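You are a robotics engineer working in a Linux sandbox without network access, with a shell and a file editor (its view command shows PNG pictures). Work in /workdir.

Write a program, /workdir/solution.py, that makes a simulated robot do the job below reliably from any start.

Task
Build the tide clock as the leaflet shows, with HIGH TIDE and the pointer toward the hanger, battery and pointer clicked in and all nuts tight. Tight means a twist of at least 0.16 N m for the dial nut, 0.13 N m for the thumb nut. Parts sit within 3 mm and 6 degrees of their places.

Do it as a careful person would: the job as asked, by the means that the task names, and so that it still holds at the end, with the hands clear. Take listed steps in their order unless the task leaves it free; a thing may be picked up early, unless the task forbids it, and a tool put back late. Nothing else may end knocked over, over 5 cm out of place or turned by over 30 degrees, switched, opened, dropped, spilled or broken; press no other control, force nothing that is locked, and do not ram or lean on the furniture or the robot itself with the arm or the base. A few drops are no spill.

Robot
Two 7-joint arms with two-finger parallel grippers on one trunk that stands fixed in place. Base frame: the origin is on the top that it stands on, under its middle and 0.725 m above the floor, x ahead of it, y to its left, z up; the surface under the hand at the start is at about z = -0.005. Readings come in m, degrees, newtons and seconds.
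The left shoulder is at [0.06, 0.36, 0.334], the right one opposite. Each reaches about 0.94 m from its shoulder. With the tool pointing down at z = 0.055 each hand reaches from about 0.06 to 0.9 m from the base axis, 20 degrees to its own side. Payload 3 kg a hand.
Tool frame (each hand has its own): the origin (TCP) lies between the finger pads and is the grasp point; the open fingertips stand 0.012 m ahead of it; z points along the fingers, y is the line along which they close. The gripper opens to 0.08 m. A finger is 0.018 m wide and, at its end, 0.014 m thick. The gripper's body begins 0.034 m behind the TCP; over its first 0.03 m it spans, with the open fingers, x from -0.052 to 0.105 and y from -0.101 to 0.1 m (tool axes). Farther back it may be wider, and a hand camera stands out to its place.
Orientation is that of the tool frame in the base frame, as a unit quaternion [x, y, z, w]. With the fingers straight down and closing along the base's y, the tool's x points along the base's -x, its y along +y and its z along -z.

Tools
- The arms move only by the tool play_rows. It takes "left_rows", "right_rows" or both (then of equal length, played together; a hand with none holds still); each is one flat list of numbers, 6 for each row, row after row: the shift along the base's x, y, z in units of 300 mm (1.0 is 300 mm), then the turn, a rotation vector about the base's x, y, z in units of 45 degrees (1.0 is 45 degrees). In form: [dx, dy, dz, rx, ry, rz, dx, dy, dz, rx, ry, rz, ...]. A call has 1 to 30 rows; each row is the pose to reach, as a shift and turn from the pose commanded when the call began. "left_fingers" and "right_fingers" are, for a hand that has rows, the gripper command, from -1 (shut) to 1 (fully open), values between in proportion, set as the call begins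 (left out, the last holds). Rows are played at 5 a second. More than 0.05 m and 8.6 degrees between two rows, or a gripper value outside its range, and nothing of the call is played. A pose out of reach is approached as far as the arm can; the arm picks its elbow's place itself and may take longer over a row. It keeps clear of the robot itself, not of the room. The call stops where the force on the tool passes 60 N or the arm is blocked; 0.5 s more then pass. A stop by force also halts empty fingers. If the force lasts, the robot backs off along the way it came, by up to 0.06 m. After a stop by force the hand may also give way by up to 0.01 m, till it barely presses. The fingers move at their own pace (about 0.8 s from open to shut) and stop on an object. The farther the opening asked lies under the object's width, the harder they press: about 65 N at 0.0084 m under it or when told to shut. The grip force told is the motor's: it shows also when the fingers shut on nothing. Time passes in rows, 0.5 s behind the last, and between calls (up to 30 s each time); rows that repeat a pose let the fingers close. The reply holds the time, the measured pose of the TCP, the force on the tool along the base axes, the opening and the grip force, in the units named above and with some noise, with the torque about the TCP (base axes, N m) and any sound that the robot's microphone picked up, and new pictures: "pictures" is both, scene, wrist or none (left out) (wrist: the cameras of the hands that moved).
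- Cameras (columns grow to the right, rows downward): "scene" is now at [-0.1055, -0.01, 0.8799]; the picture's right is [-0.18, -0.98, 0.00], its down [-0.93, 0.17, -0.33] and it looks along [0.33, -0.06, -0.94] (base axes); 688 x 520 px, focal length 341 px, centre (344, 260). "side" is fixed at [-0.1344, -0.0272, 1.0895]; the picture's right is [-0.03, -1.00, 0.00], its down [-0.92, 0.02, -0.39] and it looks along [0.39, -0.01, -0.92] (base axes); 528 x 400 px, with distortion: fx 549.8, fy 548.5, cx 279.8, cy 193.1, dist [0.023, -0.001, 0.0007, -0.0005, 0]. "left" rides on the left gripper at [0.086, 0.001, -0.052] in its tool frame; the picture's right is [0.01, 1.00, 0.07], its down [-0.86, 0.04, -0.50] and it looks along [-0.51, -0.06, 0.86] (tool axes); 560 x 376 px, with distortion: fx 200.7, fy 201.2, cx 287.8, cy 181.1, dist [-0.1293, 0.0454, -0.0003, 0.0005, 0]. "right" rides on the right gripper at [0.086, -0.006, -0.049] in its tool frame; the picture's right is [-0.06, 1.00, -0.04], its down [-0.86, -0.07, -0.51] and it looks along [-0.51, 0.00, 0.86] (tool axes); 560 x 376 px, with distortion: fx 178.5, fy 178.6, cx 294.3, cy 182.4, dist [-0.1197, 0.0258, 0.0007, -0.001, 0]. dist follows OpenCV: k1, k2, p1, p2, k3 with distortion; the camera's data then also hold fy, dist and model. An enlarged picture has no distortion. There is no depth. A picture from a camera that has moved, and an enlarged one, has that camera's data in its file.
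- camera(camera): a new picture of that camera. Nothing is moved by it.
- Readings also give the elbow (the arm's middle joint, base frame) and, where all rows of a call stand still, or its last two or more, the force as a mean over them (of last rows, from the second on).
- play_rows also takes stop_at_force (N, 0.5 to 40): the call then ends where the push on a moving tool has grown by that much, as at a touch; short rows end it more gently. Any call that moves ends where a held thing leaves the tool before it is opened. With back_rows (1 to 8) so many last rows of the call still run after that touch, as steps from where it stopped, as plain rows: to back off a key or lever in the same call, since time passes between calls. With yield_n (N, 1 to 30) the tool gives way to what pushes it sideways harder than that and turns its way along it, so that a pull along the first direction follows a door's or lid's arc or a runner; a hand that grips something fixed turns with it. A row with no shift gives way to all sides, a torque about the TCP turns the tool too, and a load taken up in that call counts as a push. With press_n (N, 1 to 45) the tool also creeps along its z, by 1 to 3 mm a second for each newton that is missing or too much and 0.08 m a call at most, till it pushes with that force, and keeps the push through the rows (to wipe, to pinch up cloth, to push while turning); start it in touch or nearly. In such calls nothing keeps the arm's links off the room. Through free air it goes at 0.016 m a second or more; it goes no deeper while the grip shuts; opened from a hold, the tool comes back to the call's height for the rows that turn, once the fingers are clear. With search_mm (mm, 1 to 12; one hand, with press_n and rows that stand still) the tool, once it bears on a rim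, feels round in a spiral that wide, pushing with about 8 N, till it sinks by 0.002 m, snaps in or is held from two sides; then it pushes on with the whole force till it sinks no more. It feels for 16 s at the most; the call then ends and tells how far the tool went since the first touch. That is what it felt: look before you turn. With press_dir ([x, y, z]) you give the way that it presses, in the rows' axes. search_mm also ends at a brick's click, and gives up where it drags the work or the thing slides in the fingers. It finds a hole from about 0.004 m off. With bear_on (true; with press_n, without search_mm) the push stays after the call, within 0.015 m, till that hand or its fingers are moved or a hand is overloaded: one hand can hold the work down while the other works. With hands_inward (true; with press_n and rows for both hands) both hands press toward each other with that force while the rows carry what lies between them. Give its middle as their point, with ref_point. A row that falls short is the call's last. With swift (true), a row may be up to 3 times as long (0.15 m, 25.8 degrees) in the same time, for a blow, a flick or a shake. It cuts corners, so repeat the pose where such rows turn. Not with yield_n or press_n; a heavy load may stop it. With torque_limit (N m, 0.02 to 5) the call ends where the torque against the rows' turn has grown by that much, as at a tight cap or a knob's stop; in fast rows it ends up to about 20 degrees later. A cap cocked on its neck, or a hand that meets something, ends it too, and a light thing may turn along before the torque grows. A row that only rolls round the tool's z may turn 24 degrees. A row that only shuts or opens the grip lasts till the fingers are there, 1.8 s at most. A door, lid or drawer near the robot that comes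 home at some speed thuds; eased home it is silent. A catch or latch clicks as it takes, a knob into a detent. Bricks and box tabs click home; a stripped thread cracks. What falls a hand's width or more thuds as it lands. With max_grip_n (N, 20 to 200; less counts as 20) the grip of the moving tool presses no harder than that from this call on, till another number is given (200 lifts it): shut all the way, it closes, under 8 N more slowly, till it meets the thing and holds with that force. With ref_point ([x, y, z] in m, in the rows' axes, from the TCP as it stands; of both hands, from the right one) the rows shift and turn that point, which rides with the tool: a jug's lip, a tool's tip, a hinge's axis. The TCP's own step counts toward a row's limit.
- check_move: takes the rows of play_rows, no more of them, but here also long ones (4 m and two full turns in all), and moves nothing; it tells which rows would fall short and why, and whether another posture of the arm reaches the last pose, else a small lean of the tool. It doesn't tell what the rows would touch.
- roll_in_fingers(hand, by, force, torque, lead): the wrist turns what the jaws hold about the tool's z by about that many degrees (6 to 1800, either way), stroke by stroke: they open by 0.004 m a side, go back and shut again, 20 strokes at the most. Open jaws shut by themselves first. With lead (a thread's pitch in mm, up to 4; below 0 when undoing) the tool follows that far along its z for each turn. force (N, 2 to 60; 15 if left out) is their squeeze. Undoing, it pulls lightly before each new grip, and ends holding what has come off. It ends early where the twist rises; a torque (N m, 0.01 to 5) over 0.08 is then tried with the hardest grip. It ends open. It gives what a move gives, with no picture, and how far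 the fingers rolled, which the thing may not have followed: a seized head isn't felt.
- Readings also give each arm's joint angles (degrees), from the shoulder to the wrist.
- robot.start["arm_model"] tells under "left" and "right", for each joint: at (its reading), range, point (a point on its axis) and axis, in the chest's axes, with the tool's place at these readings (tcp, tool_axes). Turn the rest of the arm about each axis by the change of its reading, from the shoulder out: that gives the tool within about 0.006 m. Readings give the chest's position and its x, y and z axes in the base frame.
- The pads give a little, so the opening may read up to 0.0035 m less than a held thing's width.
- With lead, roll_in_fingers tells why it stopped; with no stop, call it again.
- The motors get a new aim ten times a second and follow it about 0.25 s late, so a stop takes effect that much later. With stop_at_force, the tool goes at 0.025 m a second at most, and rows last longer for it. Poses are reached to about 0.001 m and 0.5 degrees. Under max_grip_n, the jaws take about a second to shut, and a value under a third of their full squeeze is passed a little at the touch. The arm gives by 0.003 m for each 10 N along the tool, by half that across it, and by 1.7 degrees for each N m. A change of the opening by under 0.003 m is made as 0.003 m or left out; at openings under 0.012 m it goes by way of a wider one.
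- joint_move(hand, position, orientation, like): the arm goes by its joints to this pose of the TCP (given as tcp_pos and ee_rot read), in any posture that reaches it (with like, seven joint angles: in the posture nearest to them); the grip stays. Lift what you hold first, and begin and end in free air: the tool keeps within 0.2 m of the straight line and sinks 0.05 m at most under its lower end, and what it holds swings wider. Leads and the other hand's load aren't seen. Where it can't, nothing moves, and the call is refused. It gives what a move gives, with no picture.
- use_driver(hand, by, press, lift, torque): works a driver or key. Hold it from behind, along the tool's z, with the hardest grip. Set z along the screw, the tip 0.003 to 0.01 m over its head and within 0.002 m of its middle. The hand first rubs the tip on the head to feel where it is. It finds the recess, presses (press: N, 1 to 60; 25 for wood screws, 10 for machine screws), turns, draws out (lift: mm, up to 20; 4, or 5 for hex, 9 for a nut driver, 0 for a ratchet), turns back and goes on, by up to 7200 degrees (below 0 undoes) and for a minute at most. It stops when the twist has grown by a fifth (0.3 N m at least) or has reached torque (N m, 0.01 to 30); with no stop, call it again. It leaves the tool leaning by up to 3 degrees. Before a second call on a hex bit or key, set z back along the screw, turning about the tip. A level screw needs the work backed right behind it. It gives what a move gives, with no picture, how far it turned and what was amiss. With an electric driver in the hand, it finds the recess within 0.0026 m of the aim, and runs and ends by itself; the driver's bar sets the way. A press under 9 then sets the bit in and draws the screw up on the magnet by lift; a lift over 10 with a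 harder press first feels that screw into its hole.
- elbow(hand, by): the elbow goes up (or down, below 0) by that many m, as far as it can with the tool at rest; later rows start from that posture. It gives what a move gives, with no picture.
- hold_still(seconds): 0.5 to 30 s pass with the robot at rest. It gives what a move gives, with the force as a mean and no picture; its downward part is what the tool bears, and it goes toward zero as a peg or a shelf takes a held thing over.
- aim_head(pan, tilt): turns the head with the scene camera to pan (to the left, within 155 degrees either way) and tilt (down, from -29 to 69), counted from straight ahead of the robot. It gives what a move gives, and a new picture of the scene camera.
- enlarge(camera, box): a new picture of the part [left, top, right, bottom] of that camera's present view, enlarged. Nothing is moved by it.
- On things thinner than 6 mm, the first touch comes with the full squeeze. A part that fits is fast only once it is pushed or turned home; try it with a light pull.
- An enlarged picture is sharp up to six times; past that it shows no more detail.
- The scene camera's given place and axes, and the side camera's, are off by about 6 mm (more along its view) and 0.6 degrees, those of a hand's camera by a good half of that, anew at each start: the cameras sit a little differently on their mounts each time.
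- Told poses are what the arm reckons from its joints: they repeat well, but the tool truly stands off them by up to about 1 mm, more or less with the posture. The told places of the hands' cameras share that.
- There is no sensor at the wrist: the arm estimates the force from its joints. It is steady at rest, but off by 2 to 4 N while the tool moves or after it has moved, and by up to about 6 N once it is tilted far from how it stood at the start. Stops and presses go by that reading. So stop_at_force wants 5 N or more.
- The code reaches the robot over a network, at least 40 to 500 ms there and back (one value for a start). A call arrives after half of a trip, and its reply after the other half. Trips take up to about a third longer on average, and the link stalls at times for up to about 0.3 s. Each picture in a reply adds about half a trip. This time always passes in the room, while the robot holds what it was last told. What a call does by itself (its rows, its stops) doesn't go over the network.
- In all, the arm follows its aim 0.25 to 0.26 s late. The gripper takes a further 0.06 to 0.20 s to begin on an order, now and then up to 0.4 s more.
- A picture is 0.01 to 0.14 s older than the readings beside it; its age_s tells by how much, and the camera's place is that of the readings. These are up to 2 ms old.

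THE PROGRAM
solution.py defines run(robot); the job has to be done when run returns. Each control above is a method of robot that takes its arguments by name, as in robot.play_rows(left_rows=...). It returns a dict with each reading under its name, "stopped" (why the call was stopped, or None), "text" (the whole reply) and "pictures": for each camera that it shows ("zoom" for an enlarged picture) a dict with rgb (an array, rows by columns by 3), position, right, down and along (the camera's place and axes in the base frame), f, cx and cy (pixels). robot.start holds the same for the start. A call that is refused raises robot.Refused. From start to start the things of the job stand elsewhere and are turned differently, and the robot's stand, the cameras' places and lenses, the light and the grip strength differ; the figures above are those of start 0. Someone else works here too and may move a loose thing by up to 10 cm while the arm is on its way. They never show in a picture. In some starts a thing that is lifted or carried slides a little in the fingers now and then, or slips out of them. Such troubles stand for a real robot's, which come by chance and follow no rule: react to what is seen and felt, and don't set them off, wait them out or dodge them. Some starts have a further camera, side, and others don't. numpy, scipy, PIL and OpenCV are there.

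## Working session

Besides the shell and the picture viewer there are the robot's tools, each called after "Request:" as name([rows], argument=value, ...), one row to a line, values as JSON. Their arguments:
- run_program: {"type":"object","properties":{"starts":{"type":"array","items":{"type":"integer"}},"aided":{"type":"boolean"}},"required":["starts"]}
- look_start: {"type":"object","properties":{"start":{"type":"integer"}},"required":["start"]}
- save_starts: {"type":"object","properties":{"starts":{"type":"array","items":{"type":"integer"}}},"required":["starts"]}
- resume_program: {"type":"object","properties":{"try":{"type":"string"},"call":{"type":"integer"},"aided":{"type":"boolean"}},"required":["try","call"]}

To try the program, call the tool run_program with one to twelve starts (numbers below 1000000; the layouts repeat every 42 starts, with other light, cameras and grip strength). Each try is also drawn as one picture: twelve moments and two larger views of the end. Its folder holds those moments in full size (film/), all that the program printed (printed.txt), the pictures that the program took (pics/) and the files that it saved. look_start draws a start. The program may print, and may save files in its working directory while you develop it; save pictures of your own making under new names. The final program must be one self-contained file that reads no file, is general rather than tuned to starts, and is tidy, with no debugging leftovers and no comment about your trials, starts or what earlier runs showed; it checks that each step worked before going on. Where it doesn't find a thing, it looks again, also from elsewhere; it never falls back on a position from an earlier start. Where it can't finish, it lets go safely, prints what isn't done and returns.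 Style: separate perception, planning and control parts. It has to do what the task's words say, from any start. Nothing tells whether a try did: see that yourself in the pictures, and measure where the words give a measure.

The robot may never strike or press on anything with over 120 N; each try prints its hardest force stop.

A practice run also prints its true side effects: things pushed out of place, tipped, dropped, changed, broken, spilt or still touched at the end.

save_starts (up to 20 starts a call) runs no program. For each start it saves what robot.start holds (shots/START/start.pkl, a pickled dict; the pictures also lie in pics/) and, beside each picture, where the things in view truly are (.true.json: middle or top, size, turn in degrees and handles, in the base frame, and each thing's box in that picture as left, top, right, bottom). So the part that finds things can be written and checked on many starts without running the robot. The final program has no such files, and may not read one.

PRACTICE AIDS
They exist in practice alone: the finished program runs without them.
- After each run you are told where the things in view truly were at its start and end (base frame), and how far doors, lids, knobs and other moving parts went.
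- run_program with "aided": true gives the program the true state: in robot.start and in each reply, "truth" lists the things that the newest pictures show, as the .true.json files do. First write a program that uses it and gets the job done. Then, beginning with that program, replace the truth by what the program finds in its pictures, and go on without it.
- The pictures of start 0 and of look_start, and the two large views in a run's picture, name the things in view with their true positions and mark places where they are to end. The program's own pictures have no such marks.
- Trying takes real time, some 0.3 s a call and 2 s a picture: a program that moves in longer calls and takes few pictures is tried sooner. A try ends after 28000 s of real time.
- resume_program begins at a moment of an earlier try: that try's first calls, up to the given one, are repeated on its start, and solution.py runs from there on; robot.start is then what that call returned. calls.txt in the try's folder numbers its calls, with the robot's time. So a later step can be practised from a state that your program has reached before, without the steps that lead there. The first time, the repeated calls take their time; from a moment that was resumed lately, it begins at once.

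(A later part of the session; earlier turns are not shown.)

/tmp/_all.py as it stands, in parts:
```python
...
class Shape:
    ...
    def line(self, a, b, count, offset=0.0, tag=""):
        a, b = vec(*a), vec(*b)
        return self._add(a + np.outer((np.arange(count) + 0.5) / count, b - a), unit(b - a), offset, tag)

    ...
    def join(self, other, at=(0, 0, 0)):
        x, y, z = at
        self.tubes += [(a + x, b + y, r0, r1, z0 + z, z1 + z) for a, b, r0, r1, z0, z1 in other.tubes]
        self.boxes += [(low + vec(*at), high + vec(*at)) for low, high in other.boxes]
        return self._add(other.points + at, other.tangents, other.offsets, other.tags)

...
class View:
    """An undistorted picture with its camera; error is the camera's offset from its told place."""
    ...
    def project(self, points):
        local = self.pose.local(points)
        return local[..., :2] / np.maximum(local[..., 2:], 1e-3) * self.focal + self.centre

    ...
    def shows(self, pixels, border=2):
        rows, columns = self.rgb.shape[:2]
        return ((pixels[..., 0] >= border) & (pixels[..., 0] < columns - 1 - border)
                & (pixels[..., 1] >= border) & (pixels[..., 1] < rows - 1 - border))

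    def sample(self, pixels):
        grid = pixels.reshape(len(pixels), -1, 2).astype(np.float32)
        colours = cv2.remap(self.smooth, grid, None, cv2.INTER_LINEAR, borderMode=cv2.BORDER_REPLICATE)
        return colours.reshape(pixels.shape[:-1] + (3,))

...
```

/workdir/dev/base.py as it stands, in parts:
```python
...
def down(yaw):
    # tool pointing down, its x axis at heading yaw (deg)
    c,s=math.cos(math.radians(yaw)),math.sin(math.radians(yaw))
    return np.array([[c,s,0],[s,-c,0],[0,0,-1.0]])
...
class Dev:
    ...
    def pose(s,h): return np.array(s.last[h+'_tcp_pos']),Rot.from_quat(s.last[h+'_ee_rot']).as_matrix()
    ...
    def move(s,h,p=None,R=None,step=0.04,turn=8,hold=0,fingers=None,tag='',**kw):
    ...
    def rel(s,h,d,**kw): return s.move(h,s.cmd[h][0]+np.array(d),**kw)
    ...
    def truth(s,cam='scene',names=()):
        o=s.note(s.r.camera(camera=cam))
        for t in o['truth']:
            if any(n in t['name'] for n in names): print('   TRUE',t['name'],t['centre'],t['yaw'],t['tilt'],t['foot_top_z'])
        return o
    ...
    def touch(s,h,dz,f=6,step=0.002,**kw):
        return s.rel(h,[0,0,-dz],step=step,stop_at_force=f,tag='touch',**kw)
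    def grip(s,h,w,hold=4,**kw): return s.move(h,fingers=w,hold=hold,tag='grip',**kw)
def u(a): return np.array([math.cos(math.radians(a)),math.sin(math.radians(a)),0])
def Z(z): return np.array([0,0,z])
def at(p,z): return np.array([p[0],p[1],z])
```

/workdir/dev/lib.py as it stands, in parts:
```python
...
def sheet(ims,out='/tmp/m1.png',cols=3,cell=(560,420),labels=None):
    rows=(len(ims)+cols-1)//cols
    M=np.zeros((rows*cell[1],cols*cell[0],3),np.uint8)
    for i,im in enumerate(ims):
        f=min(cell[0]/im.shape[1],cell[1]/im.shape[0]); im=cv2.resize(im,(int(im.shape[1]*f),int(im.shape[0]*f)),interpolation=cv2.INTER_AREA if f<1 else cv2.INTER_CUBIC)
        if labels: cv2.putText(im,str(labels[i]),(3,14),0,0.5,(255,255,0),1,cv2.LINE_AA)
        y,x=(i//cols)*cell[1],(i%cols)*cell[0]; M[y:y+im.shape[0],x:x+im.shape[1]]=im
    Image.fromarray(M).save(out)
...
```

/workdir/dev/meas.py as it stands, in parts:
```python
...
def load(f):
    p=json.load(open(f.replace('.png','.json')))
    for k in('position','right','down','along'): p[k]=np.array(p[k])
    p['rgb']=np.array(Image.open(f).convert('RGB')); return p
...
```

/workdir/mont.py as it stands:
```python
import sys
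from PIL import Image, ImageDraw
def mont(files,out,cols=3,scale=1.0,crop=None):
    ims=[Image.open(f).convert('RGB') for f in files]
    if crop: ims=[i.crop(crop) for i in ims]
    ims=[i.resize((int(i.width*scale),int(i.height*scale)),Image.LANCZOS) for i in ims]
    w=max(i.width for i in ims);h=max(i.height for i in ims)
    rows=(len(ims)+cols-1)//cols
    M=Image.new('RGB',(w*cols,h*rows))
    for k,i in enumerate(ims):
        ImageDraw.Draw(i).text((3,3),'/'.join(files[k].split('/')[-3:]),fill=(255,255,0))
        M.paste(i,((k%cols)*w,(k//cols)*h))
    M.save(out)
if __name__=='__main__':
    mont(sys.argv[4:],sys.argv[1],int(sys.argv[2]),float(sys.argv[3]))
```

```bash
cd /workdir; R=$(ls -d runs/* | tail -1); echo $R; grep -v "^ t.* $" $R/log.txt; tail -18 $R/calls.txt | tr '\n' ';'; cd $R/pics;  Z=($(ls *zoom.png | grep -v ^000|head -6)); python3 /workdir/mont.py /tmp/m1.png 3 0.8 ${Z[@]}
```

```text
runs/012_start2
grip t68.5 left [0.3129, 0.2844, 0.0081] F [-1.1, -0.6, 1.0] T [0.07, -0.14, 0.01] w 0.0034 59.7 
   TRUE tide dial [0.352, 0.239, 0.098] -94.0 0 [0.092, 0.104]
   TRUE tide dial [0.389, -0.056, 0.057] -134.0 0 [0.051, 0.063]
touch t77.6 left [0.3889, 0.004, 0.0404] F [0.8, -0.4, 0.5] T [0.09, 0.16, 0.17] w 0.0036 59.9 stopped in row 15 (left hand): FORCE
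   TRUE tide dial [0.39, -0.056, 0.03] -134.0 0 [0.024, 0.036]
grip t79.5 left [0.3878, 0.0041, 0.0404] F [0.4, -1.4, 0.0] T [0.2, 0.09, 0.17] w 0.0115 0.1 
   TRUE wooden clock case [0.404, -0.071, 0.024] -134.0 0 [-0.008, 0.057]
   TRUE tide dial [0.389, -0.056, 0.03] -134.0 0 [0.024, 0.036]
grip t92.3 right [0.3087, -0.3617, 0.0044] F [0.4, -2.6, 0.2] T [0.22, -0.09, 0.11] w 0.0163 60.1 
   TRUE dial nut [0.339, -0.331, 0.097] -18.0 0 [0.092, 0.101]
touch t102.0 right [0.3894, -0.0563, 0.0447] F [0.0, -2.3, 1.2] T [0.34, 0.02, 0.26] w 0.0163 60.0 stopped in row 12 (right hand): FORCE
   TRUE dial nut [0.39, -0.057, 0.037] 72.0 0 [0.032, 0.041]
press t104.0 right [0.3895, -0.0562, 0.0446] F [-0.5, -2.6, 4.0] T [0.31, 0.09, 0.26] w 0.0163 60.0 
   TRUE dial nut [0.39, -0.056, 0.036] 72.0 0 [0.032, 0.041]
roll t154.1 right [0.3891, -0.0564, 0.0422] F [1.1, -2.6, 0.6] T [0.31, 0.01, -0.05] w 0.0268 0.1 fingers rolled: 720.0 | strokes: 5
   TRUE wooden clock case [0.404, -0.071, 0.024] -134.0 0 [-0.008, 0.057]
   TRUE tide dial [0.389, -0.056, 0.03] -134.0 0 [0.024, 0.036]
   TRUE dial nut [0.389, -0.056, 0.035] 73.0 0 [0.03, 0.039]
roll t208.5 right [0.3888, -0.0572, 0.0402] F [0.5, -0.5, -1.7] T [0.07, -0.04, 0.13] w 0.026 0.0 fingers rolled: 720.0 | strokes: 5
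   TRUE wooden clock case [0.403, -0.071, 0.024] -134.0 0 [-0.008, 0.057]
   TRUE tide dial [0.388, -0.057, 0.03] -134.0 0 [0.024, 0.036]
   TRUE dial nut [0.388, -0.057, 0.033] 74.0 0 [0.028, 0.037]
roll t273.1 right [0.3883, -0.0564, 0.0399] F [0.2, -2.3, 0.0] T [0.2, -0.01, 0.16] w 0.0258 0.0 fingers rolled: 617.0 | strokes: 8
   TRUE wooden clock case [0.386, -0.037, 0.024] 9.0 0 [-0.008, 0.057]
   TRUE tide dial [0.39, -0.057, 0.03] -46.0 0 [0.024, 0.036]
   TRUE dial nut [0.389, -0.057, 0.032] 92.0 0 [0.027, 0.036]
roll t330.4 right [0.3892, -0.0556, 0.0396] F [0.7, -2.8, 1.4] T [0.22, -0.01, -0.01] w 0.026 0.1 fingers rolled: 720.0 | strokes: 5
   TRUE wooden clock case [0.373, -0.067, 0.024] 116.0 0 [-0.008, 0.057]
   TRUE tide dial [0.391, -0.057, 0.03] 59.0 0 [0.024, 0.036]
   TRUE dial nut [0.391, -0.058, 0.032] -180.0 0 [0.027, 0.036]
69 99.1 s enlarge;70 102.0 s play_rows;71 102.1 s camera;72 102.2 s enlarge;73 104.0 s play_rows;74 104.0 s camera;75 154.1 s roll_in_fingers;76 154.1 s camera;77 154.2 s enlarge;78 208.5 s roll_in_fingers;79 208.5 s camera;80 208.6 s enlarge;81 273.1 s roll_in_fingers;82 273.1 s camera;83 273.2 s enlarge;84 330.4 s roll_in_fingers;85 330.4 s camera;86 330.5 s enlarge;
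```

View /tmp/m1.png

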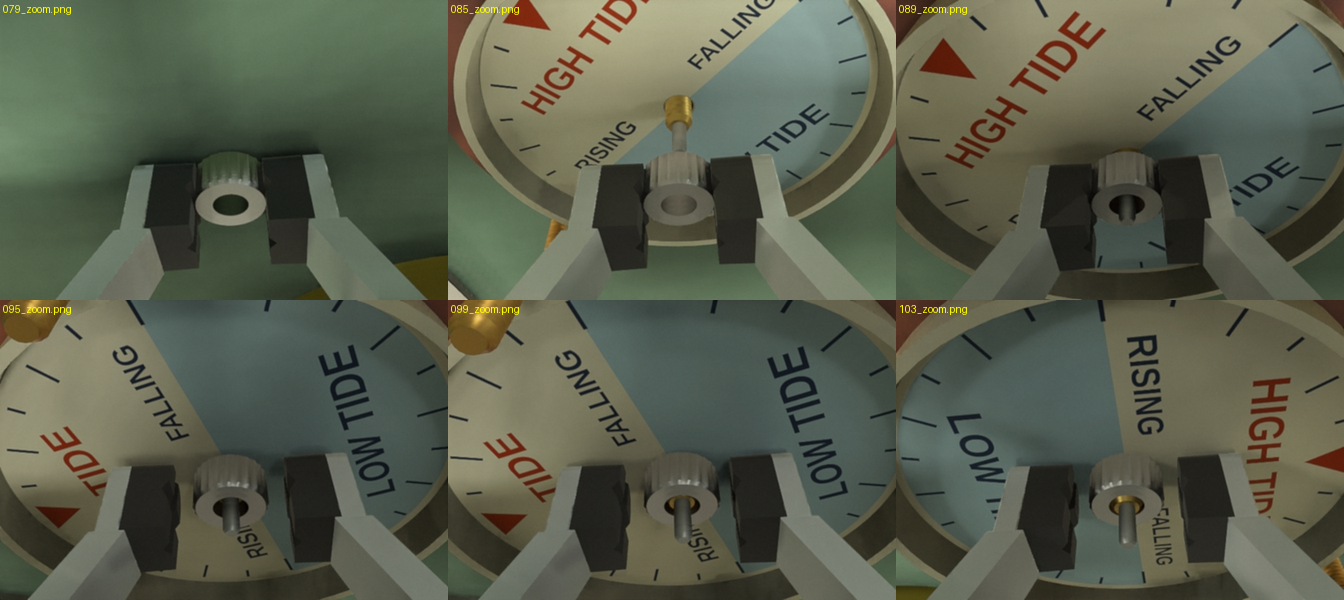

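```bash
cd /workdir; cat > solution.py <<'E'
import sys; sys.path.insert(0,'/workdir/dev')
from base import *
def run(robot):
    sys.stdout=open('log.txt','w',buffering=1)
    d=Dev(robot); h='right'
    def roll(a,**kw): return d.move(h,None,d.cmd[h][1]@Rot.from_euler('z',a,degrees=True).as_matrix(),**kw)
    def show():
        o=d.last; R=d.pose(h)[1]; T=o[h+'_ft_torque']; F=o[h+'_ft_force']; z=o[h+'_tcp_pos'][2]; st=o['stopped']; x=[l for l in o['text'].split('\n') if 'heard' in l]
        d.truth(h)
        print('## yaw %.1f Tz %.2f Fz %.1f z %.4f'%(math.degrees(math.atan2(R[1,0],R[0,0])),T[2],F[2],z),[d.T[n]['yaw'] for n in('dial nut','tide dial','wooden clock case')],d.T['dial nut']['foot_top_z'],st or '',x or '')
    d.rel(h,Z(0.002)); roll(-150,turn=20); show()
    roll(10,turn=3,hold=2); show()
    roll(10,turn=3,hold=2); show()
    for k in range(4):
        d.grip(h,0,max_grip_n=200); show()
        for i in range(6):
            roll(20,turn=4,hold=2,press_n=12); show()
        d.grip(h,0.026); d.rel(h,Z(0.0003)); roll(-130,turn=20); roll(10,turn=3,hold=2); print('## regrip'); show()
E
```

```text
(no output)
```

Request:
resume_program(try="012_start2", call=78, aided=true)

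```text
start 2: the program ran to its end; ended at 302 s after 83 calls; force stops 0; side effects: tc dial is still touched; picture: runs/013_start2/film.png
truly, at the start (base frame, m): wooden clock case middle [0.404, -0.071, 0.024], turned -134.0 degrees; clock movement middle [0.309, 0.097, 0.016], turned -59.0 degrees; tide dial middle [0.352, 0.239, -0.002], turned -94.0 degrees; porthole ring middle [0.431, -0.289, 0.001], turned 33.0 degrees; clock battery middle [0.165, 0.15, -0.001], turned -54.0 degrees; dial nut middle [0.309, -0.362, -0.004], turned -18.0 degrees; clock pointer middle [0.255, -0.187, -0.002], turned -139.0 degrees; thumb nut middle [0.249, 0.019, -0.002], turned -95.0 degrees; thumb nut middle [0.208, -0.102, -0.002], turned -155.0 degrees; leaflet middle [0.643, 0.037, 0.13], turned -82.0 degrees
truly, at the end (base frame, m): wooden clock case middle [0.421, -0.078, 0.024], turned -121.0 degrees; clock movement middle [0.4, -0.066, 0.022], turned -122.0 degrees; tide dial middle [0.403, -0.067, 0.03], turned -130.0 degrees; porthole ring middle [0.431, -0.289, 0.001], turned 33.0 degrees; clock battery middle [0.385, -0.057, 0.017], turned -122.0 degrees; dial nut middle [0.403, -0.068, 0.032], turned -19.0 degrees; clock pointer middle [0.255, -0.187, -0.002], turned -139.0 degrees; thumb nut middle [0.249, 0.019, -0.002], turned -95.0 degrees; thumb nut middle [0.208, -0.102, -0.002], turned -155.0 degrees; leaflet middle [0.643, 0.037, 0.13], turned -82.0 degrees
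```

```bash
cd /workdir; R=$(ls -d runs/* | tail -1); echo $R; grep "^##" $R/log.txt
```

```text
runs/013_start2
## yaw -0.7 Tz 0.20 Fz 0.3 z 0.0421 [74.0, -134.0, -134.0] [0.028, 0.037]  
## yaw -11.3 Tz 0.23 Fz 0.2 z 0.0420 [74.0, -134.0, -134.0] [0.028, 0.037]  
## yaw -21.0 Tz 0.23 Fz -1.1 z 0.0420 [74.0, -134.0, -134.0] [0.028, 0.037]  
## yaw -21.0 Tz 0.23 Fz -1.1 z 0.0420 [74.0, -134.0, -134.0] [0.028, 0.037]  
## yaw -41.4 Tz 0.25 Fz 12.8 z 0.0418 [53.0, -134.0, -134.0] [0.028, 0.037]  
## yaw -61.1 Tz 0.19 Fz 10.7 z 0.0418 [33.0, -134.0, -134.0] [0.028, 0.037]  
## yaw -81.1 Tz 0.10 Fz 12.1 z 0.0416 [13.0, -134.0, -134.0] [0.028, 0.037]  
## yaw -101.2 Tz 0.04 Fz 10.0 z 0.0418 [-7.0, -134.0, -134.0] [0.028, 0.037]  
## yaw -120.9 Tz -0.06 Fz 13.5 z 0.0417 [-27.0, -134.0, -134.0] [0.028, 0.036]  
## yaw -141.4 Tz -0.01 Fz 11.3 z 0.0416 [-48.0, -134.0, -134.0] [0.028, 0.036]  
## regrip
## yaw -21.0 Tz 0.17 Fz 4.8 z 0.0395 [-48.0, -111.0, -134.0] [0.028, 0.037]  
## yaw -21.0 Tz 0.19 Fz 6.1 z 0.0395 [-49.0, -111.0, -134.0] [0.028, 0.037]  
## yaw -41.0 Tz 0.20 Fz 11.0 z 0.0394 [-69.0, -114.0, -134.0] [0.028, 0.037]  
## yaw -60.7 Tz 0.18 Fz 9.0 z 0.0394 [-89.0, -118.0, -134.0] [0.028, 0.036]  
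## yaw -80.9 Tz 0.22 Fz 11.4 z 0.0394 [-109.0, -122.0, -134.0] [0.028, 0.037]  
## yaw -101.0 Tz 0.08 Fz 14.0 z 0.0394 [-129.0, -131.0, -134.0] [0.028, 0.036]  
## yaw -120.8 Tz 0.09 Fz 14.7 z 0.0394 [-149.0, -147.0, -135.0] [0.028, 0.036]  
## yaw -141.1 Tz 0.28 Fz 10.8 z 0.0394 [-169.0, -165.0, -136.0] [0.028, 0.036]  
## regrip
## yaw -20.5 Tz 0.09 Fz 8.9 z 0.0393 [-168.0, -115.0, -135.0] [0.028, 0.036]  
## yaw -20.7 Tz 0.04 Fz 9.5 z 0.0394 [-168.0, -115.0, -135.0] [0.028, 0.036]  
## yaw -40.3 Tz 0.33 Fz 11.6 z 0.0393 [173.0, -118.0, -135.0] [0.028, 0.036]  
## yaw -60.9 Tz 0.24 Fz 11.8 z 0.0394 [152.0, -122.0, -135.0] [0.028, 0.036]  
## yaw -80.8 Tz 0.14 Fz 12.3 z 0.0394 [132.0, -131.0, -136.0] [0.028, 0.036]  
## yaw -100.7 Tz 0.25 Fz 12.6 z 0.0394 [113.0, -143.0, -136.0] [0.028, 0.036]  
## yaw -120.7 Tz 0.24 Fz 11.7 z 0.0394 [93.0, -157.0, -137.0] [0.027, 0.036]  
## yaw -140.6 Tz 0.36 Fz 12.3 z 0.0394 [73.0, -174.0, -138.0] [0.027, 0.036]  
## regrip
## yaw -21.0 Tz 0.29 Fz 12.2 z 0.0394 [75.0, -82.0, -137.0] [0.027, 0.036]  
## yaw -21.0 Tz 0.22 Fz 12.2 z 0.0395 [72.0, -83.0, -137.0] [0.027, 0.036]  
## yaw -41.2 Tz 0.28 Fz 12.9 z 0.0395 [52.0, -90.0, -137.0] [0.027, 0.036]  
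## yaw -61.0 Tz 0.22 Fz 11.6 z 0.0395 [32.0, -100.0, -138.0] [0.027, 0.036]  
## yaw -80.8 Tz 0.11 Fz 11.5 z 0.0395 [12.0, -115.0, -139.0] [0.027, 0.036]  
## yaw -100.9 Tz 0.25 Fz 12.6 z 0.0395 [-8.0, -130.0, -141.0] [0.027, 0.036]  
## yaw -120.8 Tz 0.43 Fz 12.3 z 0.0395 [-28.0, -148.0, -143.0] [0.027, 0.036]  
## yaw -140.8 Tz 0.19 Fz 11.4 z 0.0395 [-48.0, -162.0, -151.0] [0.027, 0.036]  
## regrip
## yaw -20.8 Tz 0.20 Fz 10.8 z 0.0395 [-19.0, -130.0, -121.0] [0.027, 0.036]  
```

```bash
cd /workdir; python3 - <<'E'
s=open('solution.py').read()
s=s.replace("d.grip(h,0.026); d.rel(h,Z(0.0003));","d.rel(h,Z(0.0034)); d.grip(h,0.026); d.rel(h,Z(0.0412-d.pose(h)[0][2]));").replace("range(4)","range(7)").replace("roll(20,turn=4,hold=2,press_n=12); show()","roll(20,turn=4,hold=2,press_n=12)\n            if k>1: show()")
open('solution.py','w').write(s)
E
```

```text
(no output)
```

Request:
resume_program(try="012_start2", call=78, aided=true)

```text
start 2: the program ran to its end; ended at 366 s after 135 calls; force stops 0; side effects: the hand isn't clear of tc dial; picture: runs/014_start2/film.png
truly, at the start (base frame, m): wooden clock case middle [0.404, -0.071, 0.024], turned -134.0 degrees; clock movement middle [0.309, 0.097, 0.016], turned -59.0 degrees; tide dial middle [0.352, 0.239, -0.002], turned -94.0 degrees; porthole ring middle [0.431, -0.289, 0.001], turned 33.0 degrees; clock battery middle [0.165, 0.15, -0.001], turned -54.0 degrees; dial nut middle [0.309, -0.362, -0.004], turned -18.0 degrees; clock pointer middle [0.255, -0.187, -0.002], turned -139.0 degrees; thumb nut middle [0.249, 0.019, -0.002], turned -95.0 degrees; thumb nut middle [0.208, -0.102, -0.002], turned -155.0 degrees; leaflet middle [0.643, 0.037, 0.13], turned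 -82.0 degrees
truly, at the end (base frame, m): wooden clock case middle [0.368, -0.056, 0.024], turned 85.0 degrees; clock movement middle [0.392, -0.058, 0.022], turned 84.0 degrees; tide dial middle [0.389, -0.057, 0.03], turned 73.0 degrees; porthole ring middle [0.431, -0.289, 0.001], turned 33.0 degrees; dial nut middle [0.389, -0.058, 0.032], turned 40.0 degrees; clock pointer middle [0.255, -0.187, -0.002], turned -139.0 degrees; thumb nut middle [0.249, 0.019, -0.002], turned -95.0 degrees; thumb nut middle [0.208, -0.102, -0.002], turned -155.0 degrees; leaflet middle [0.643, 0.037, 0.13], turned -82.0 degrees
```

```bash
cd /workdir; R=$(ls -d runs/* | tail -1); echo $R; grep "^##" $R/log.txt
```

```text
runs/014_start2
## yaw -0.7 Tz 0.20 Fz 0.3 z 0.0421 [74.0, -134.0, -134.0] [0.028, 0.037]  
## yaw -11.3 Tz 0.23 Fz 0.2 z 0.0420 [74.0, -134.0, -134.0] [0.028, 0.037]  
## yaw -21.0 Tz 0.23 Fz -1.1 z 0.0420 [74.0, -134.0, -134.0] [0.028, 0.037]  
## yaw -21.0 Tz 0.23 Fz -1.1 z 0.0420 [74.0, -134.0, -134.0] [0.028, 0.037]  
## regrip
## yaw -21.2 Tz 0.16 Fz 1.8 z 0.0404 [-47.0, -134.0, -134.0] [0.028, 0.037]  
## yaw -21.2 Tz 0.15 Fz 2.0 z 0.0405 [-48.0, -134.0, -134.0] [0.028, 0.037]  
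## regrip
## yaw -21.2 Tz 0.04 Fz 0.1 z 0.0409 [-168.0, -134.0, -134.0] [0.028, 0.036]  
## yaw -21.2 Tz 0.05 Fz 0.2 z 0.0409 [-168.0, -134.0, -134.0] [0.028, 0.036]  
## yaw -41.3 Tz 0.30 Fz 13.3 z 0.0408 [172.0, -134.0, -134.0] [0.027, 0.036]  
## yaw -61.1 Tz 0.20 Fz 12.1 z 0.0407 [152.0, -134.0, -134.0] [0.027, 0.036]  
## yaw -81.2 Tz 0.08 Fz 12.8 z 0.0407 [132.0, -134.0, -134.0] [0.027, 0.036]  
## yaw -101.0 Tz 0.16 Fz 12.5 z 0.0406 [113.0, -134.0, -134.0] [0.027, 0.036]  
## yaw -121.3 Tz 0.22 Fz 12.4 z 0.0406 [92.0, -134.0, -134.0] [0.027, 0.036]  
## yaw -141.0 Tz 0.27 Fz 13.1 z 0.0406 [73.0, -134.0, -134.0] [0.027, 0.036]  
## regrip
## yaw -21.0 Tz 0.16 Fz 0.7 z 0.0406 [73.0, -134.0, -134.0] [0.027, 0.036]  
## yaw -21.0 Tz 0.17 Fz 0.8 z 0.0406 [73.0, -134.0, -134.0] [0.027, 0.036]  
## yaw -41.0 Tz 0.22 Fz 11.6 z 0.0407 [53.0, -134.0, -134.0] [0.027, 0.036]  
## yaw -61.1 Tz 0.13 Fz 13.1 z 0.0407 [32.0, -134.0, -134.0] [0.027, 0.036]  
## yaw -81.1 Tz 0.10 Fz 11.8 z 0.0407 [12.0, -134.0, -134.0] [0.027, 0.036]  
## yaw -101.1 Tz 0.07 Fz 12.2 z 0.0407 [-8.0, -134.0, -134.0] [0.027, 0.036]  
## yaw -121.2 Tz 0.23 Fz 13.2 z 0.0406 [-28.0, -134.0, -134.0] [0.027, 0.036]  
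## yaw -141.0 Tz 0.14 Fz 11.8 z 0.0406 [-48.0, -134.0, -135.0] [0.027, 0.036]  
## regrip
## yaw -20.9 Tz 0.08 Fz -1.5 z 0.0406 [-48.0, -134.0, -135.0] [0.027, 0.036]  
## yaw -21.4 Tz 0.05 Fz -1.3 z 0.0405 [-48.0, -134.0, -135.0] [0.027, 0.036]  
## yaw -40.6 Tz 0.38 Fz 11.2 z 0.0407 [-66.0, -137.0, -136.0] [0.027, 0.036]  
## yaw -61.2 Tz 0.22 Fz 11.3 z 0.0401 [-69.0, -138.0, -138.0] [0.027, 0.036]  
## yaw -81.1 Tz 0.09 Fz 8.7 z 0.0398 [-80.0, -139.0, -139.0] [0.027, 0.036]  
## yaw -100.7 Tz 0.13 Fz 12.4 z 0.0398 [-99.0, -140.0, -139.0] [0.027, 0.036]  
## yaw -120.6 Tz 0.15 Fz 10.4 z 0.0397 [-119.0, -143.0, -141.0] [0.027, 0.036]  
## yaw -140.8 Tz 0.29 Fz 11.0 z 0.0397 [-139.0, -146.0, -144.0] [0.027, 0.036]  
## regrip
## yaw -21.1 Tz 0.16 Fz 0.0 z 0.0401 [-138.0, -146.0, -144.0] [0.027, 0.036]  
## yaw -21.1 Tz 0.16 Fz 2.9 z 0.0402 [-138.0, -146.0, -144.0] [0.027, 0.036]  
## yaw -40.7 Tz 0.16 Fz 12.5 z 0.0397 [-141.0, -148.0, -146.0] [0.027, 0.036]  
## yaw -60.8 Tz 0.26 Fz 13.6 z 0.0396 [-150.0, -155.0, -151.0] [0.027, 0.036]  
## yaw -80.5 Tz 0.22 Fz 12.1 z 0.0395 [-169.0, -170.0, -165.0] [0.027, 0.036]  
## yaw -100.6 Tz 0.33 Fz 14.2 z 0.0397 [171.0, 175.0, -180.0] [0.027, 0.036]  
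## yaw -120.8 Tz 0.27 Fz 12.6 z 0.0395 [151.0, 158.0, 164.0] [0.027, 0.036]  
## yaw -140.6 Tz 0.41 Fz 13.1 z 0.0395 [132.0, 140.0, 148.0] [0.027, 0.036]  
## regrip
## yaw -21.1 Tz 0.14 Fz 0.7 z 0.0403 [132.0, 141.0, 148.0] [0.027, 0.036]  
## yaw -21.1 Tz 0.14 Fz 1.4 z 0.0404 [132.0, 141.0, 148.0] [0.027, 0.036]  
## yaw -40.7 Tz 0.26 Fz 10.7 z 0.0401 [125.0, 134.0, 142.0] [0.027, 0.036]  
## yaw -60.9 Tz 0.06 Fz 13.0 z 0.0398 [119.0, 131.0, 139.0] [0.027, 0.036]  
## yaw -80.7 Tz 0.31 Fz 11.4 z 0.0395 [100.0, 119.0, 127.0] [0.027, 0.036]  
## yaw -101.0 Tz 0.30 Fz 11.8 z 0.0397 [80.0, 103.0, 113.0] [0.027, 0.036]  
## yaw -120.8 Tz 0.33 Fz 13.4 z 0.0397 [61.0, 88.0, 99.0] [0.027, 0.036]  
## yaw -140.8 Tz 0.36 Fz 12.5 z 0.0397 [41.0, 73.0, 85.0] [0.027, 0.036]  
## regrip
## yaw -21.2 Tz -0.01 Fz 1.0 z 0.0401 [40.0, 73.0, 85.0] [0.027, 0.036]  
```

```bash
cd /workdir
grep -n "" runs/014_start2/calls.txt | sed -n '120,150p' | tr '\n' ';'; grep -n -B4 "regrip" runs/014_start2/log.txt | grep " t" | cut -c1-60 | sed -n '7,12p'
```

```text
120:120 265.5 s play_rows;121:121 265.6 s camera;122:122 267.6 s play_rows;123:123 267.6 s camera;124:124 269.8 s play_rows;125:125 269.9 s camera;126:126 272.1 s play_rows;127:127 272.1 s camera;128:128 272.9 s play_rows;129:129 274.7 s play_rows;130:130 275.5 s play_rows;131:131 277.4 s play_rows;132:132 279.2 s play_rows;133:133 279.2 s camera;134:134 281.1 s play_rows;135:135 281.1 s camera;136:136 283.1 s play_rows;137:137 283.3 s camera;138:138 285.3 s play_rows;139:139 285.4 s camera;140:140 287.3 s play_rows;141:141 287.4 s camera;142:142 289.4 s play_rows;143:143 289.4 s camera;144:144 291.4 s play_rows;145:145 291.5 s camera;146:146 293.5 s play_rows;147:147 293.5 s camera;148:148 294.3 s play_rows;149:149 296.1 s play_rows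;150:150 296.9 s play_rows;34- t255.8 right [0.3884, -0.0569, 0.0413] F [0.7, -1.9, 1.1
35- t257.6 right [0.3891, -0.0572, 0.0409] F [0.4, -2.7, 0.1
53-grip t274.7 right [0.3883, -0.0569, 0.0406] F [1.6, -3.4,
54- t275.5 right [0.3883, -0.0569, 0.0406] F [1.6, -3.2, 0.6
55- t277.4 right [0.3884, -0.0567, 0.0406] F [1.4, -1.9, -0.
56- t279.2 right [0.3888, -0.057, 0.0406] F [1.1, -2.8, 0.7]
```

```bash
cd /workdir; cat > solution.py <<'E'
import sys; sys.path.insert(0,'/workdir/dev')
from base import *
def run(robot):
    sys.stdout=open('log.txt','w',buffering=1)
    d=Dev(robot); h='right'; s=0.975; z0=-0.0077
    d.cmd[h]=(d.cmd[h][0],down(-21))
    def roll(a,**kw): return d.move(h,None,d.cmd[h][1]@Rot.from_euler('z',a,degrees=True).as_matrix(),**kw)
    def show():
        d.truth(h)
        print('##',[d.T[n]['yaw'] for n in('dial nut','tide dial','wooden clock case')],d.T['dial nut']['foot_top_z'],d.last[h+'_tcp_pos'])
    def brief():
        o=d.last; R=d.pose(h)[1]; e=Rot.from_matrix(R@d.cmd[h][1].T).as_rotvec(degrees=True)[2]
        return '%.2f/%.1f/%.1f%s'%(o[h+'_ft_torque'][2],e,o[h+'_grip_width']*1e3,''.join(l for l in o['text'].split('\n') if 'heard' in l or 'reach' in l or 'stop' in l))
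    d.rel(h,Z(0.002)); roll(23)
    C=np.array([0.3885,-0.057,0]); P=at(C+u(136)*0.073,z0+0.033*s); R=down(136)@Rot.from_euler('y',-40,degrees=True).as_matrix()
    d.move('left',P+u(136)*0.1+Z(0.15),R,fingers=0); d.move('left',P+u(136)*0.005+Z(0.025),R); d.touch('left',0.02)
    d.move('left',hold=8,press_n=20,press_dir=[0,0,-1],bear_on=True,pictures='both',tag='##')
    roll(-40,turn=20)
    for k in range(9):
        roll(10,turn=3,hold=2); out=[brief()]
        d.grip(h,0,max_grip_n=200); out+=[brief(),'|']
        for i in range(6):
            roll(10,turn=3,hold=2); out.append(brief())
        print('##',*out); d.grip(h,0.026); show(); roll(-70,turn=20)
E
```

```text
(no output)
```

Request:
resume_program(try="014_start2", call=132, aided=true)

```text
start 2: the program ran to its end; ended at 444 s after 106 calls; force stops 0; side effects: the hand isn't clear of tc dial; picture: runs/015_start2/film.png
truly, at the start (base frame, m): wooden clock case middle [0.404, -0.071, 0.024], turned -134.0 degrees; clock movement middle [0.309, 0.097, 0.016], turned -59.0 degrees; tide dial middle [0.352, 0.239, -0.002], turned -94.0 degrees; porthole ring middle [0.431, -0.289, 0.001], turned 33.0 degrees; clock battery middle [0.165, 0.15, -0.001], turned -54.0 degrees; dial nut middle [0.309, -0.362, -0.004], turned -18.0 degrees; clock pointer middle [0.255, -0.187, -0.002], turned -139.0 degrees; thumb nut middle [0.249, 0.019, -0.002], turned -95.0 degrees; thumb nut middle [0.208, -0.102, -0.002], turned -155.0 degrees; leaflet middle [0.643, 0.037, 0.13], turned -82.0 degrees
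truly, at the end (base frame, m): wooden clock case middle [0.393, -0.077, 0.024], turned -169.0 degrees; clock movement middle [0.388, -0.053, 0.022], turned -170.0 degrees; tide dial middle [0.389, -0.057, 0.03], turned -172.0 degrees; porthole ring middle [0.431, -0.289, 0.001], turned 33.0 degrees; dial nut middle [0.389, -0.056, 0.032], turned -88.0 degrees; clock pointer middle [0.255, -0.187, -0.002], turned -139.0 degrees; thumb nut middle [0.249, 0.019, -0.002], turned -95.0 degrees; thumb nut middle [0.208, -0.102, -0.002], turned -155.0 degrees; leaflet middle [0.643, 0.037, 0.13], turned -82.0 degrees
```

```bash
cd /workdir; R=$(ls -d runs/* | tail -1); echo $R; grep "^##\|left" $R/log.txt | cut -c1-250
```

```text
runs/015_start2
 t283.5 left [0.3545, 0.2532, 0.2361] F [1.0, 0.8, -2.4] T [-0.11, 0.17, 0.08] w 0.0 45.6 left hand out of reach, approached as far as the arm can: row 7 (row 7: joint 4 at its end (1 is at the shoulder); short by 0.033 m and 4.0 degrees)
 t284.2 left [0.3544, 0.2511, 0.2339] F [0.8, 0.1, -0.5] T [-0.02, 0.18, 0.03] w 0.0 45.9 left hand out of reach, approached as far as the arm can: row 1 (row 1: the arm would meet the robot's body; short by 0.037 m and 3.0 degrees)
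touch t285.2 left [0.3544, 0.2511, 0.2338] F [0.8, 0.1, -0.5] T [-0.01, 0.18, 0.04] w 0.0 46.1 left hand out of reach, approached as far as the arm can: row 2 (row 2: the arm would meet the robot's body; short by 0.004 m and 0.0 degrees)
## t285.9 left [0.3545, 0.2511, 0.2339] F [0.4, 1.4, -0.8] T [-0.02, 0.2, 0.09] w 0.0 45.8 left hand out of reach, approached as far as the arm can: row 1 (row 1: the arm would meet the robot's body; short by 0.0 m and 0.0 degrees) | stops so far: 1 
## 0.02/-0.1/26.0stops so far: 1 0.02/-0.1/15.1stops so far: 1 | 0.15/-0.1/15.1stops so far: 1 0.15/0.3/15.1stops so far: 1 0.13/0.2/15.1stops so far: 1 0.16/-0.1/15.1stops so far: 1 0.13/-0.0/15.1stops so far: 1 0.12/0.1/15.1stops so far: 1
## [14.0, -134.0, -134.0] [0.027, 0.036] [0.3884, -0.0571, 0.0423]
## 0.09/-0.1/26.2stops so far: 1 0.09/-0.1/16.1stops so far: 1 | 0.11/0.1/16.1stops so far: 1 0.10/0.2/16.1stops so far: 1 0.01/-0.0/16.1stops so far: 1 0.10/-0.3/16.1stops so far: 1 -0.11/-0.0/16.1stops so far: 1 -0.01/0.3/16.1stops so far: 1
## [-46.0, -139.0, -139.0] [0.027, 0.036] [0.3887, -0.0571, 0.0424]
## 0.08/-0.1/26.0stops so far: 1 0.10/-0.1/15.9stops so far: 1 | 0.15/0.2/15.9stops so far: 1 0.10/0.0/15.9stops so far: 1 0.06/0.2/15.9stops so far: 1 0.06/0.3/15.9stops so far: 1 0.14/0.2/15.9stops so far: 1 0.16/0.3/15.9stops so far: 1
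## [-105.0, 167.0, 167.0] [0.027, 0.036] [0.3887, -0.057, 0.0427]
## 0.13/-0.0/26.0stops so far: 1 0.15/-0.0/15.1stops so far: 1 | 0.21/0.3/15.1stops so far: 1 0.17/0.2/15.1stops so far: 1 0.18/0.3/15.1stops so far: 1 0.05/0.1/15.1stops so far: 1 0.09/0.2/15.1stops so far: 1 0.11/0.3/15.1stops so far: 1
## [-164.0, 109.0, 110.0] [0.027, 0.036] [0.3891, -0.0568, 0.0425]
## 0.17/0.3/26.1stops so far: 1 0.19/-0.3/15.9stops so far: 1 | 0.17/0.3/15.9stops so far: 1 0.19/0.2/15.9stops so far: 1 0.09/0.3/15.9stops so far: 1 0.08/0.3/15.9stops so far: 1 0.13/-0.0/15.8stops so far: 1 0.02/0.3/15.8stops so far: 1
## [139.0, 53.0, 54.0] [0.027, 0.036] [0.3888, -0.0571, 0.0428]
## 0.08/-0.0/25.8stops so far: 1 0.08/0.1/16.1stops so far: 1 | 0.11/-0.0/16.1stops so far: 1 0.04/0.4/16.1stops so far: 1 0.00/0.2/16.1stops so far: 1 0.10/0.3/16.1stops so far: 1 0.14/0.1/16.1stops so far: 1 0.14/0.3/16.1stops so far: 1
## [79.0, -7.0, -4.0] [0.027, 0.036] [0.3885, -0.0569, 0.0428]
## 0.04/-0.0/26.0stops so far: 1 0.06/-0.0/15.1stops so far: 1 | 0.26/0.1/15.1stops so far: 1 0.17/0.2/15.1stops so far: 1 0.16/-0.0/15.1stops so far: 1 0.21/0.1/15.1stops so far: 1 0.27/0.2/15.1stops so far: 1 0.21/0.1/15.1stops so far: 1
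## [19.0, -66.0, -63.0] [0.027, 0.036] [0.389, -0.0573, 0.0428]
## 0.01/-0.1/26.2stops so far: 1 0.03/-0.1/15.8stops so far: 1 | 0.19/0.2/15.1stops so far: 1 -0.03/0.1/15.1stops so far: 1 0.03/0.3/15.1stops so far: 1 0.14/0.3/15.1stops so far: 1 0.16/0.1/15.1stops so far: 1 0.29/0.3/15.1stops so far: 1
## [-30.0, -114.0, -111.0] [0.027, 0.036] [0.3884, -0.0568, 0.0433]
## 0.05/0.1/26.1stops so far: 1 0.06/0.1/16.1stops so far: 1 | 0.14/0.2/16.1stops so far: 1 0.03/0.3/16.1stops so far: 1 0.13/0.2/16.1stops so far: 1 0.22/-0.0/16.1stops so far: 1 0.05/0.2/15.9stops so far: 1 -0.01/0.1/15.9stops so far: 1
## [-88.0, -172.0, -169.0] [0.027, 0.036] [0.3887, -0.0572, 0.0428]
```

```bash
cd /workdir; python3 - <<'E'
s=open('solution.py').read()
s=s.replace("P=at(C+u(136)*0.073,z0+0.033*s); R=down(136)@","A=112; P=at(C+u(A)*0.073,z0+0.033*s); R=down(A)@")
s=s.replace("d.move('left',P+u(136)*0.1+Z(0.15),R,fingers=0); d.move('left',P+u(136)*0.005+Z(0.025),R)","d.move('left',[0.45,0.2,0.25],down(A),fingers=0); d.move('left',P+u(A)*0.05+Z(0.08),R); d.move('left',P+u(A)*0.005+Z(0.025),R)")
s=s.replace(" or 'stop' in l"," or 'stopped' in l").replace("roll(23)","roll(47)").replace("range(9)","range(10)")
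open('solution.py','w').write(s)
E
```

```text
(no output)
```

Request:
resume_program(try="014_start2", call=132, aided=true)

```text
start 2: the program ran to its end; ended at 466 s after 118 calls; force stops 0; side effects: the hand isn't clear of tc dial; picture: runs/016_start2/film.png
truly, at the start (base frame, m): wooden clock case middle [0.404, -0.071, 0.024], turned -134.0 degrees; clock movement middle [0.309, 0.097, 0.016], turned -59.0 degrees; tide dial middle [0.352, 0.239, -0.002], turned -94.0 degrees; porthole ring middle [0.431, -0.289, 0.001], turned 33.0 degrees; clock battery middle [0.165, 0.15, -0.001], turned -54.0 degrees; dial nut middle [0.309, -0.362, -0.004], turned -18.0 degrees; clock pointer middle [0.255, -0.187, -0.002], turned -139.0 degrees; thumb nut middle [0.249, 0.019, -0.002], turned -95.0 degrees; thumb nut middle [0.208, -0.102, -0.002], turned -155.0 degrees; leaflet middle [0.643, 0.037, 0.13], turned -82.0 degrees
truly, at the end (base frame, m): wooden clock case middle [0.375, -0.072, 0.024], turned 135.0 degrees; clock movement middle [0.392, -0.054, 0.022], turned 134.0 degrees; tide dial middle [0.389, -0.057, 0.03], turned 130.0 degrees; porthole ring middle [0.431, -0.289, 0.001], turned 33.0 degrees; dial nut middle [0.389, -0.057, 0.032], turned -146.0 degrees; clock pointer middle [0.255, -0.187, -0.002], turned -139.0 degrees; thumb nut middle [0.249, 0.019, -0.002], turned -95.0 degrees; thumb nut middle [0.208, -0.102, -0.002], turned -155.0 degrees; leaflet middle [0.643, 0.037, 0.13], turned -82.0 degrees
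```

```bash
cd /workdir; R=$(ls -d runs/* | tail -1); echo $R; grep "^##\|left" $R/log.txt | cut -c1-220
```

```text
runs/016_start2
 t284.2 left [0.4496, 0.1994, 0.2503] F [1.2, -0.3, -1.2] T [0.04, 0.19, 0.0] w 0.0 45.6 
 t286.3 left [0.3412, 0.0566, 0.1044] F [2.0, -0.5, -1.3] T [-0.09, 0.25, 0.04] w 0.0 46.5 
 t287.6 left [0.3482, 0.0422, 0.0852] F [1.1, 0.2, -1.3] T [-0.15, 0.22, -0.01] w 0.0 45.9 left hand out of reach, approached as far as the arm can: row 1 (row 1: the arm would meet the other arm; short by 0.01 m and 0.0
touch t289.4 left [0.3485, 0.0421, 0.0779] F [2.5, 0.8, 0.6] T [0.04, 0.29, -0.07] w 0.0 46.1 left hand out of reach, approached as far as the arm can: row 6 (row 6: the arm would meet the other arm; short by 0.004 m and
## t290.2 left [0.3481, 0.0422, 0.0769] F [1.2, 1.7, 0.6] T [-0.03, 0.18, -0.04] w 0.0 45.8 left hand out of reach, approached as far as the arm can: row 1 (row 1: the arm would meet the robot's body; short by 0.0 m and 
## 0.27/-0.1/26.0 0.27/-0.1/16.1 | 0.12/0.1/16.1 -0.02/0.0/16.1 0.02/-0.1/16.1 0.05/-0.1/16.1 0.14/-0.1/16.1 0.10/-0.0/16.1
## [13.0, -134.0, -134.0] [0.027, 0.036] [0.3889, -0.0571, 0.0433]
## -0.02/-0.4/26.1 -0.02/-0.4/15.3 | -0.03/-0.0/15.3 0.04/0.0/15.3 -0.06/-0.2/15.3 0.01/-0.1/15.3 0.19/-0.1/15.3 0.14/-0.2/15.3
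## [-47.0, -140.0, -140.0] [0.027, 0.036] [0.3892, -0.0572, 0.0425]
## 0.06/-0.3/26.2 0.08/-0.3/15.4 | 0.13/-0.2/15.3 0.12/0.1/15.1 0.03/-0.1/15.1 0.16/-0.2/15.1 0.06/-0.3/15.1 0.13/0.1/15.1
## [-100.0, 169.0, 171.0] [0.027, 0.036] [0.3892, -0.0568, 0.0427]
## 0.03/-0.2/26.1 0.04/-0.2/16.1 | 0.07/-0.2/16.1 0.03/0.0/16.1 0.13/-0.1/16.1 0.03/0.0/16.1 -0.14/0.1/16.1 0.07/-0.3/16.1
## [-159.0, 112.0, 114.0] [0.027, 0.036] [0.3889, -0.0568, 0.0427]
## 0.19/-0.3/26.0 0.21/-0.3/15.9 | 0.17/-0.0/15.9 0.14/0.1/15.9 -0.01/-0.2/15.9 -0.06/0.0/15.9 -0.02/-0.1/15.9 0.14/-0.0/15.9
## [142.0, 55.0, 57.0] [0.027, 0.036] [0.3892, -0.0568, 0.0429]
## -0.07/-0.0/26.0 -0.03/-0.0/15.1 | 0.11/-0.2/15.1 0.09/0.0/15.1 -0.01/0.2/15.1 0.10/0.0/15.1 0.05/0.1/15.1 0.00/-0.2/15.1
## [82.0, -4.0, -1.0] [0.027, 0.036] [0.3893, -0.057, 0.0428]
## 0.09/-0.0/26.1 0.11/-0.0/15.9 | 0.27/0.1/15.9 0.11/0.0/15.9 0.17/0.0/15.9 0.20/-0.2/15.8 0.07/-0.1/15.8 0.07/0.1/15.8
## [25.0, -61.0, -57.0] [0.027, 0.036] [0.389, -0.057, 0.0429]
## -0.04/-0.0/25.6 0.00/-0.0/16.1 | 0.15/-0.2/16.1 0.16/0.1/16.1 0.11/0.0/16.1 0.04/0.1/16.1 0.13/-0.1/16.1 0.08/-0.0/16.1
## [-35.0, -120.0, -116.0] [0.027, 0.036] [0.389, -0.0569, 0.0431]
## -0.01/-0.3/26.1 0.00/-0.3/15.1 | 0.17/-0.2/15.1 0.08/0.0/15.1 0.17/-0.1/15.1 0.12/-0.2/15.1 0.12/-0.1/15.1 0.19/0.1/15.1
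## [-95.0, -179.0, -175.0] [0.027, 0.036] [0.3889, -0.0571, 0.043]
## 0.14/-0.3/26.2 0.16/-0.2/15.8 | 0.09/-0.0/15.6 0.13/-0.2/15.6 0.22/0.0/15.4 0.21/0.0/15.3 0.18/0.1/15.1 0.14/0.1/15.1
## [-146.0, 130.0, 135.0] [0.027, 0.036] [0.3887, -0.0574, 0.0426]
```

```bash
cd /workdir/runs; for r in 010* 011* 012* 013* 014* 015* 016*; do echo $r $(stat -c %y $r/solution.py | cut -c12-19) first $(ls -tr --time-style=+%T -l $r/pics | sed -n 2p | awk '{print $6}') log $(stat -c %y $r/log.txt | cut -c12-19) film $(stat -c %y $r/film.png | cut -c12-19) pics $(ls $r/pics/*.png | wc -l) $(tail -1 $r/calls.txt); done; ls -tr --time-style=+%T -l 012*/pics/*.png | awk '{print $6,substr($7,17,12)}' | tr '\n' ' '; ps aux | head -20 | cut -c1-150
```

```text
010_start2 21:57:59 first 00:00:00 log 21:59:11 film 00:00:00 pics 18 30 59.7 s camera
011_start2 22:07:16 first 00:00:00 log 22:08:32 film 00:00:00 pics 21 51 73.8 s camera
012_start2 22:09:16 first 00:00:00 log 22:16:27 film 00:00:00 pics 19 86 330.5 s enlarge
013_start2 22:18:27 first 00:00:00 log 22:26:24 film 00:00:00 pics 35 161 302.0 s camera
014_start2 22:27:48 first 00:00:00 log 22:35:16 film 00:00:00 pics 47 213 366.0 s camera
015_start2 22:36:27 first 00:00:00 log 22:44:34 film 00:00:00 pics 11 238 443.6 s play_rows
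016_start2 22:45:08 first 00:00:00 log 22:50:50 film 00:00:00 pics 12 250 465.8 s play_rows
00:00:00 107_zoom.png 00:00:00 106_right.pn 00:00:00 103_zoom.png 00:00:00 102_right.pn 00:00:00 099_zoom.png 00:00:00 098_right.pn 00:00:00 095_zoom.png 00:00:00 094_right.pn 00:00:00 091_right.pn 00:00:00 089_zoom.png 00:00:00 088_right.pn 00:00:00 085_zoom.png 00:00:00 082_right.pn 00:00:00 079_zoom.png 00:00:00 072_left.png 00:00:00 068_left.png 00:00:00 066_left.png 00:00:00 062_left.png 00:00:00 056_scene.pn USER       PID %CPU %MEM    VSZ   RSS TTY      STAT START   TIME COMMAND
root         1  0.2  0.3  64776 12600 ?        S<Ll 21:29   0:11 /process_api --firecracker-init --addr 0.0.0.0:2024 --max-ws-buffer-size 32768 --bloc
root         2  0.0  0.0      0     0 ?        S    21:29   0:00 [kthreadd]
root         3  0.0  0.0      0     0 ?        S    21:29   0:00 [pool_workqueue_release]
root         4  0.0  0.0      0     0 ?        I<   21:29   0:00 [kworker/R-rcu_gp]
root         5  0.0  0.0      0     0 ?        I<   21:29   0:00 [kworker/R-sync_wq]
root         6  0.0  0.0      0     0 ?        I<   21:29   0:00 [kworker/R-kvfree_rcu_reclaim]
root         7  0.0  0.0      0     0 ?        I<   21:29   0:00 [kworker/R-slub_flushwq]
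root         8  0.0  0.0      0     0 ?        I<   21:29   0:00 [kworker/R-netns]
root        10  0.0  0.0      0     0 ?        I<   21:29   0:00 [kworker/0:0H-kblockd]
root        11  0.0  0.0      0     0 ?        I    21:29   0:00 [kworker/0:1-events]
root        12  0.0  0.0      0     0 ?        I    21:29   0:00 [kworker/u8:0-events_unbound]
root        13  0.0  0.0      0     0 ?        I<   21:29   0:00 [kworker/R-mm_percpu_wq]
root        14  0.0  0.0      0     0 ?        S    21:29   0:00 [ksoftirqd/0]
root        15  0.0  0.0      0     0 ?        I    21:29   0:00 [rcu_preempt]
root        16  0.0  0.0      0     0 ?        S    21:29   0:00 [rcu_exp_par_gp_kthread_worker/0]
root        17  0.0  0.0      0     0 ?        S    21:29   0:00 [rcu_exp_gp_kthread_worker]
root        18  0.0  0.0      0     0 ?        S    21:29   0:00 [migration/0]
root        19  0.0  0.0      0     0 ?        I<   21:29   0:00 [kworker/R-vmap_drain]
root        20  0.0  0.0      0     0 ?        I<   21:29   0:00 [kworker/R-vmap_drain_helpers]
```

```bash
cd /workdir
cd dev; cat > t2.py <<'E'
from lib import *
import pickle
ims=[]
for s in (0,1,5,6,23,26):
    st=pickle.load(open(f'../shots/{s}/start.pkl','rb')); v=View(st['pictures']['scene'],np.zeros(6))
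    out=[]
    g=np.mgrid[1.2:-1.0:-0.005,1.3:-1.3:-0.005].transpose(1,2,0)
    P=np.dstack([g,np.full(g.shape[:2],-0.725)]); px=v.project(P); fl=(v.sample(px)*v.shows(px)[...,None]).astype(np.uint8)
    P[...,2]=-0.005; px=v.project(P); im=(v.sample(px)*v.shows(px)[...,None]).astype(np.uint8)
    m=(im[...,1].astype(int)-im[...,0]>10)&(g[...,0]>-0.25)
    fl[m]=im[m]
    for k in np.arange(-1,1.1,0.5):
        cv2.line(fl,(int((1.3-k)/.005),0),(int((1.3-k)/.005),999),(255,255,0) if k==0 else (0,0,255),1); cv2.line(fl,(0,int((1.2-k)/.005)),(999,int((1.2-k)/.005)),(255,255,0) if k==0 else (0,0,255),1)
    ims.append(fl)
sheet(ims,cell=(520,440))
E
python3 t2.py
```

```text
(no output)
```

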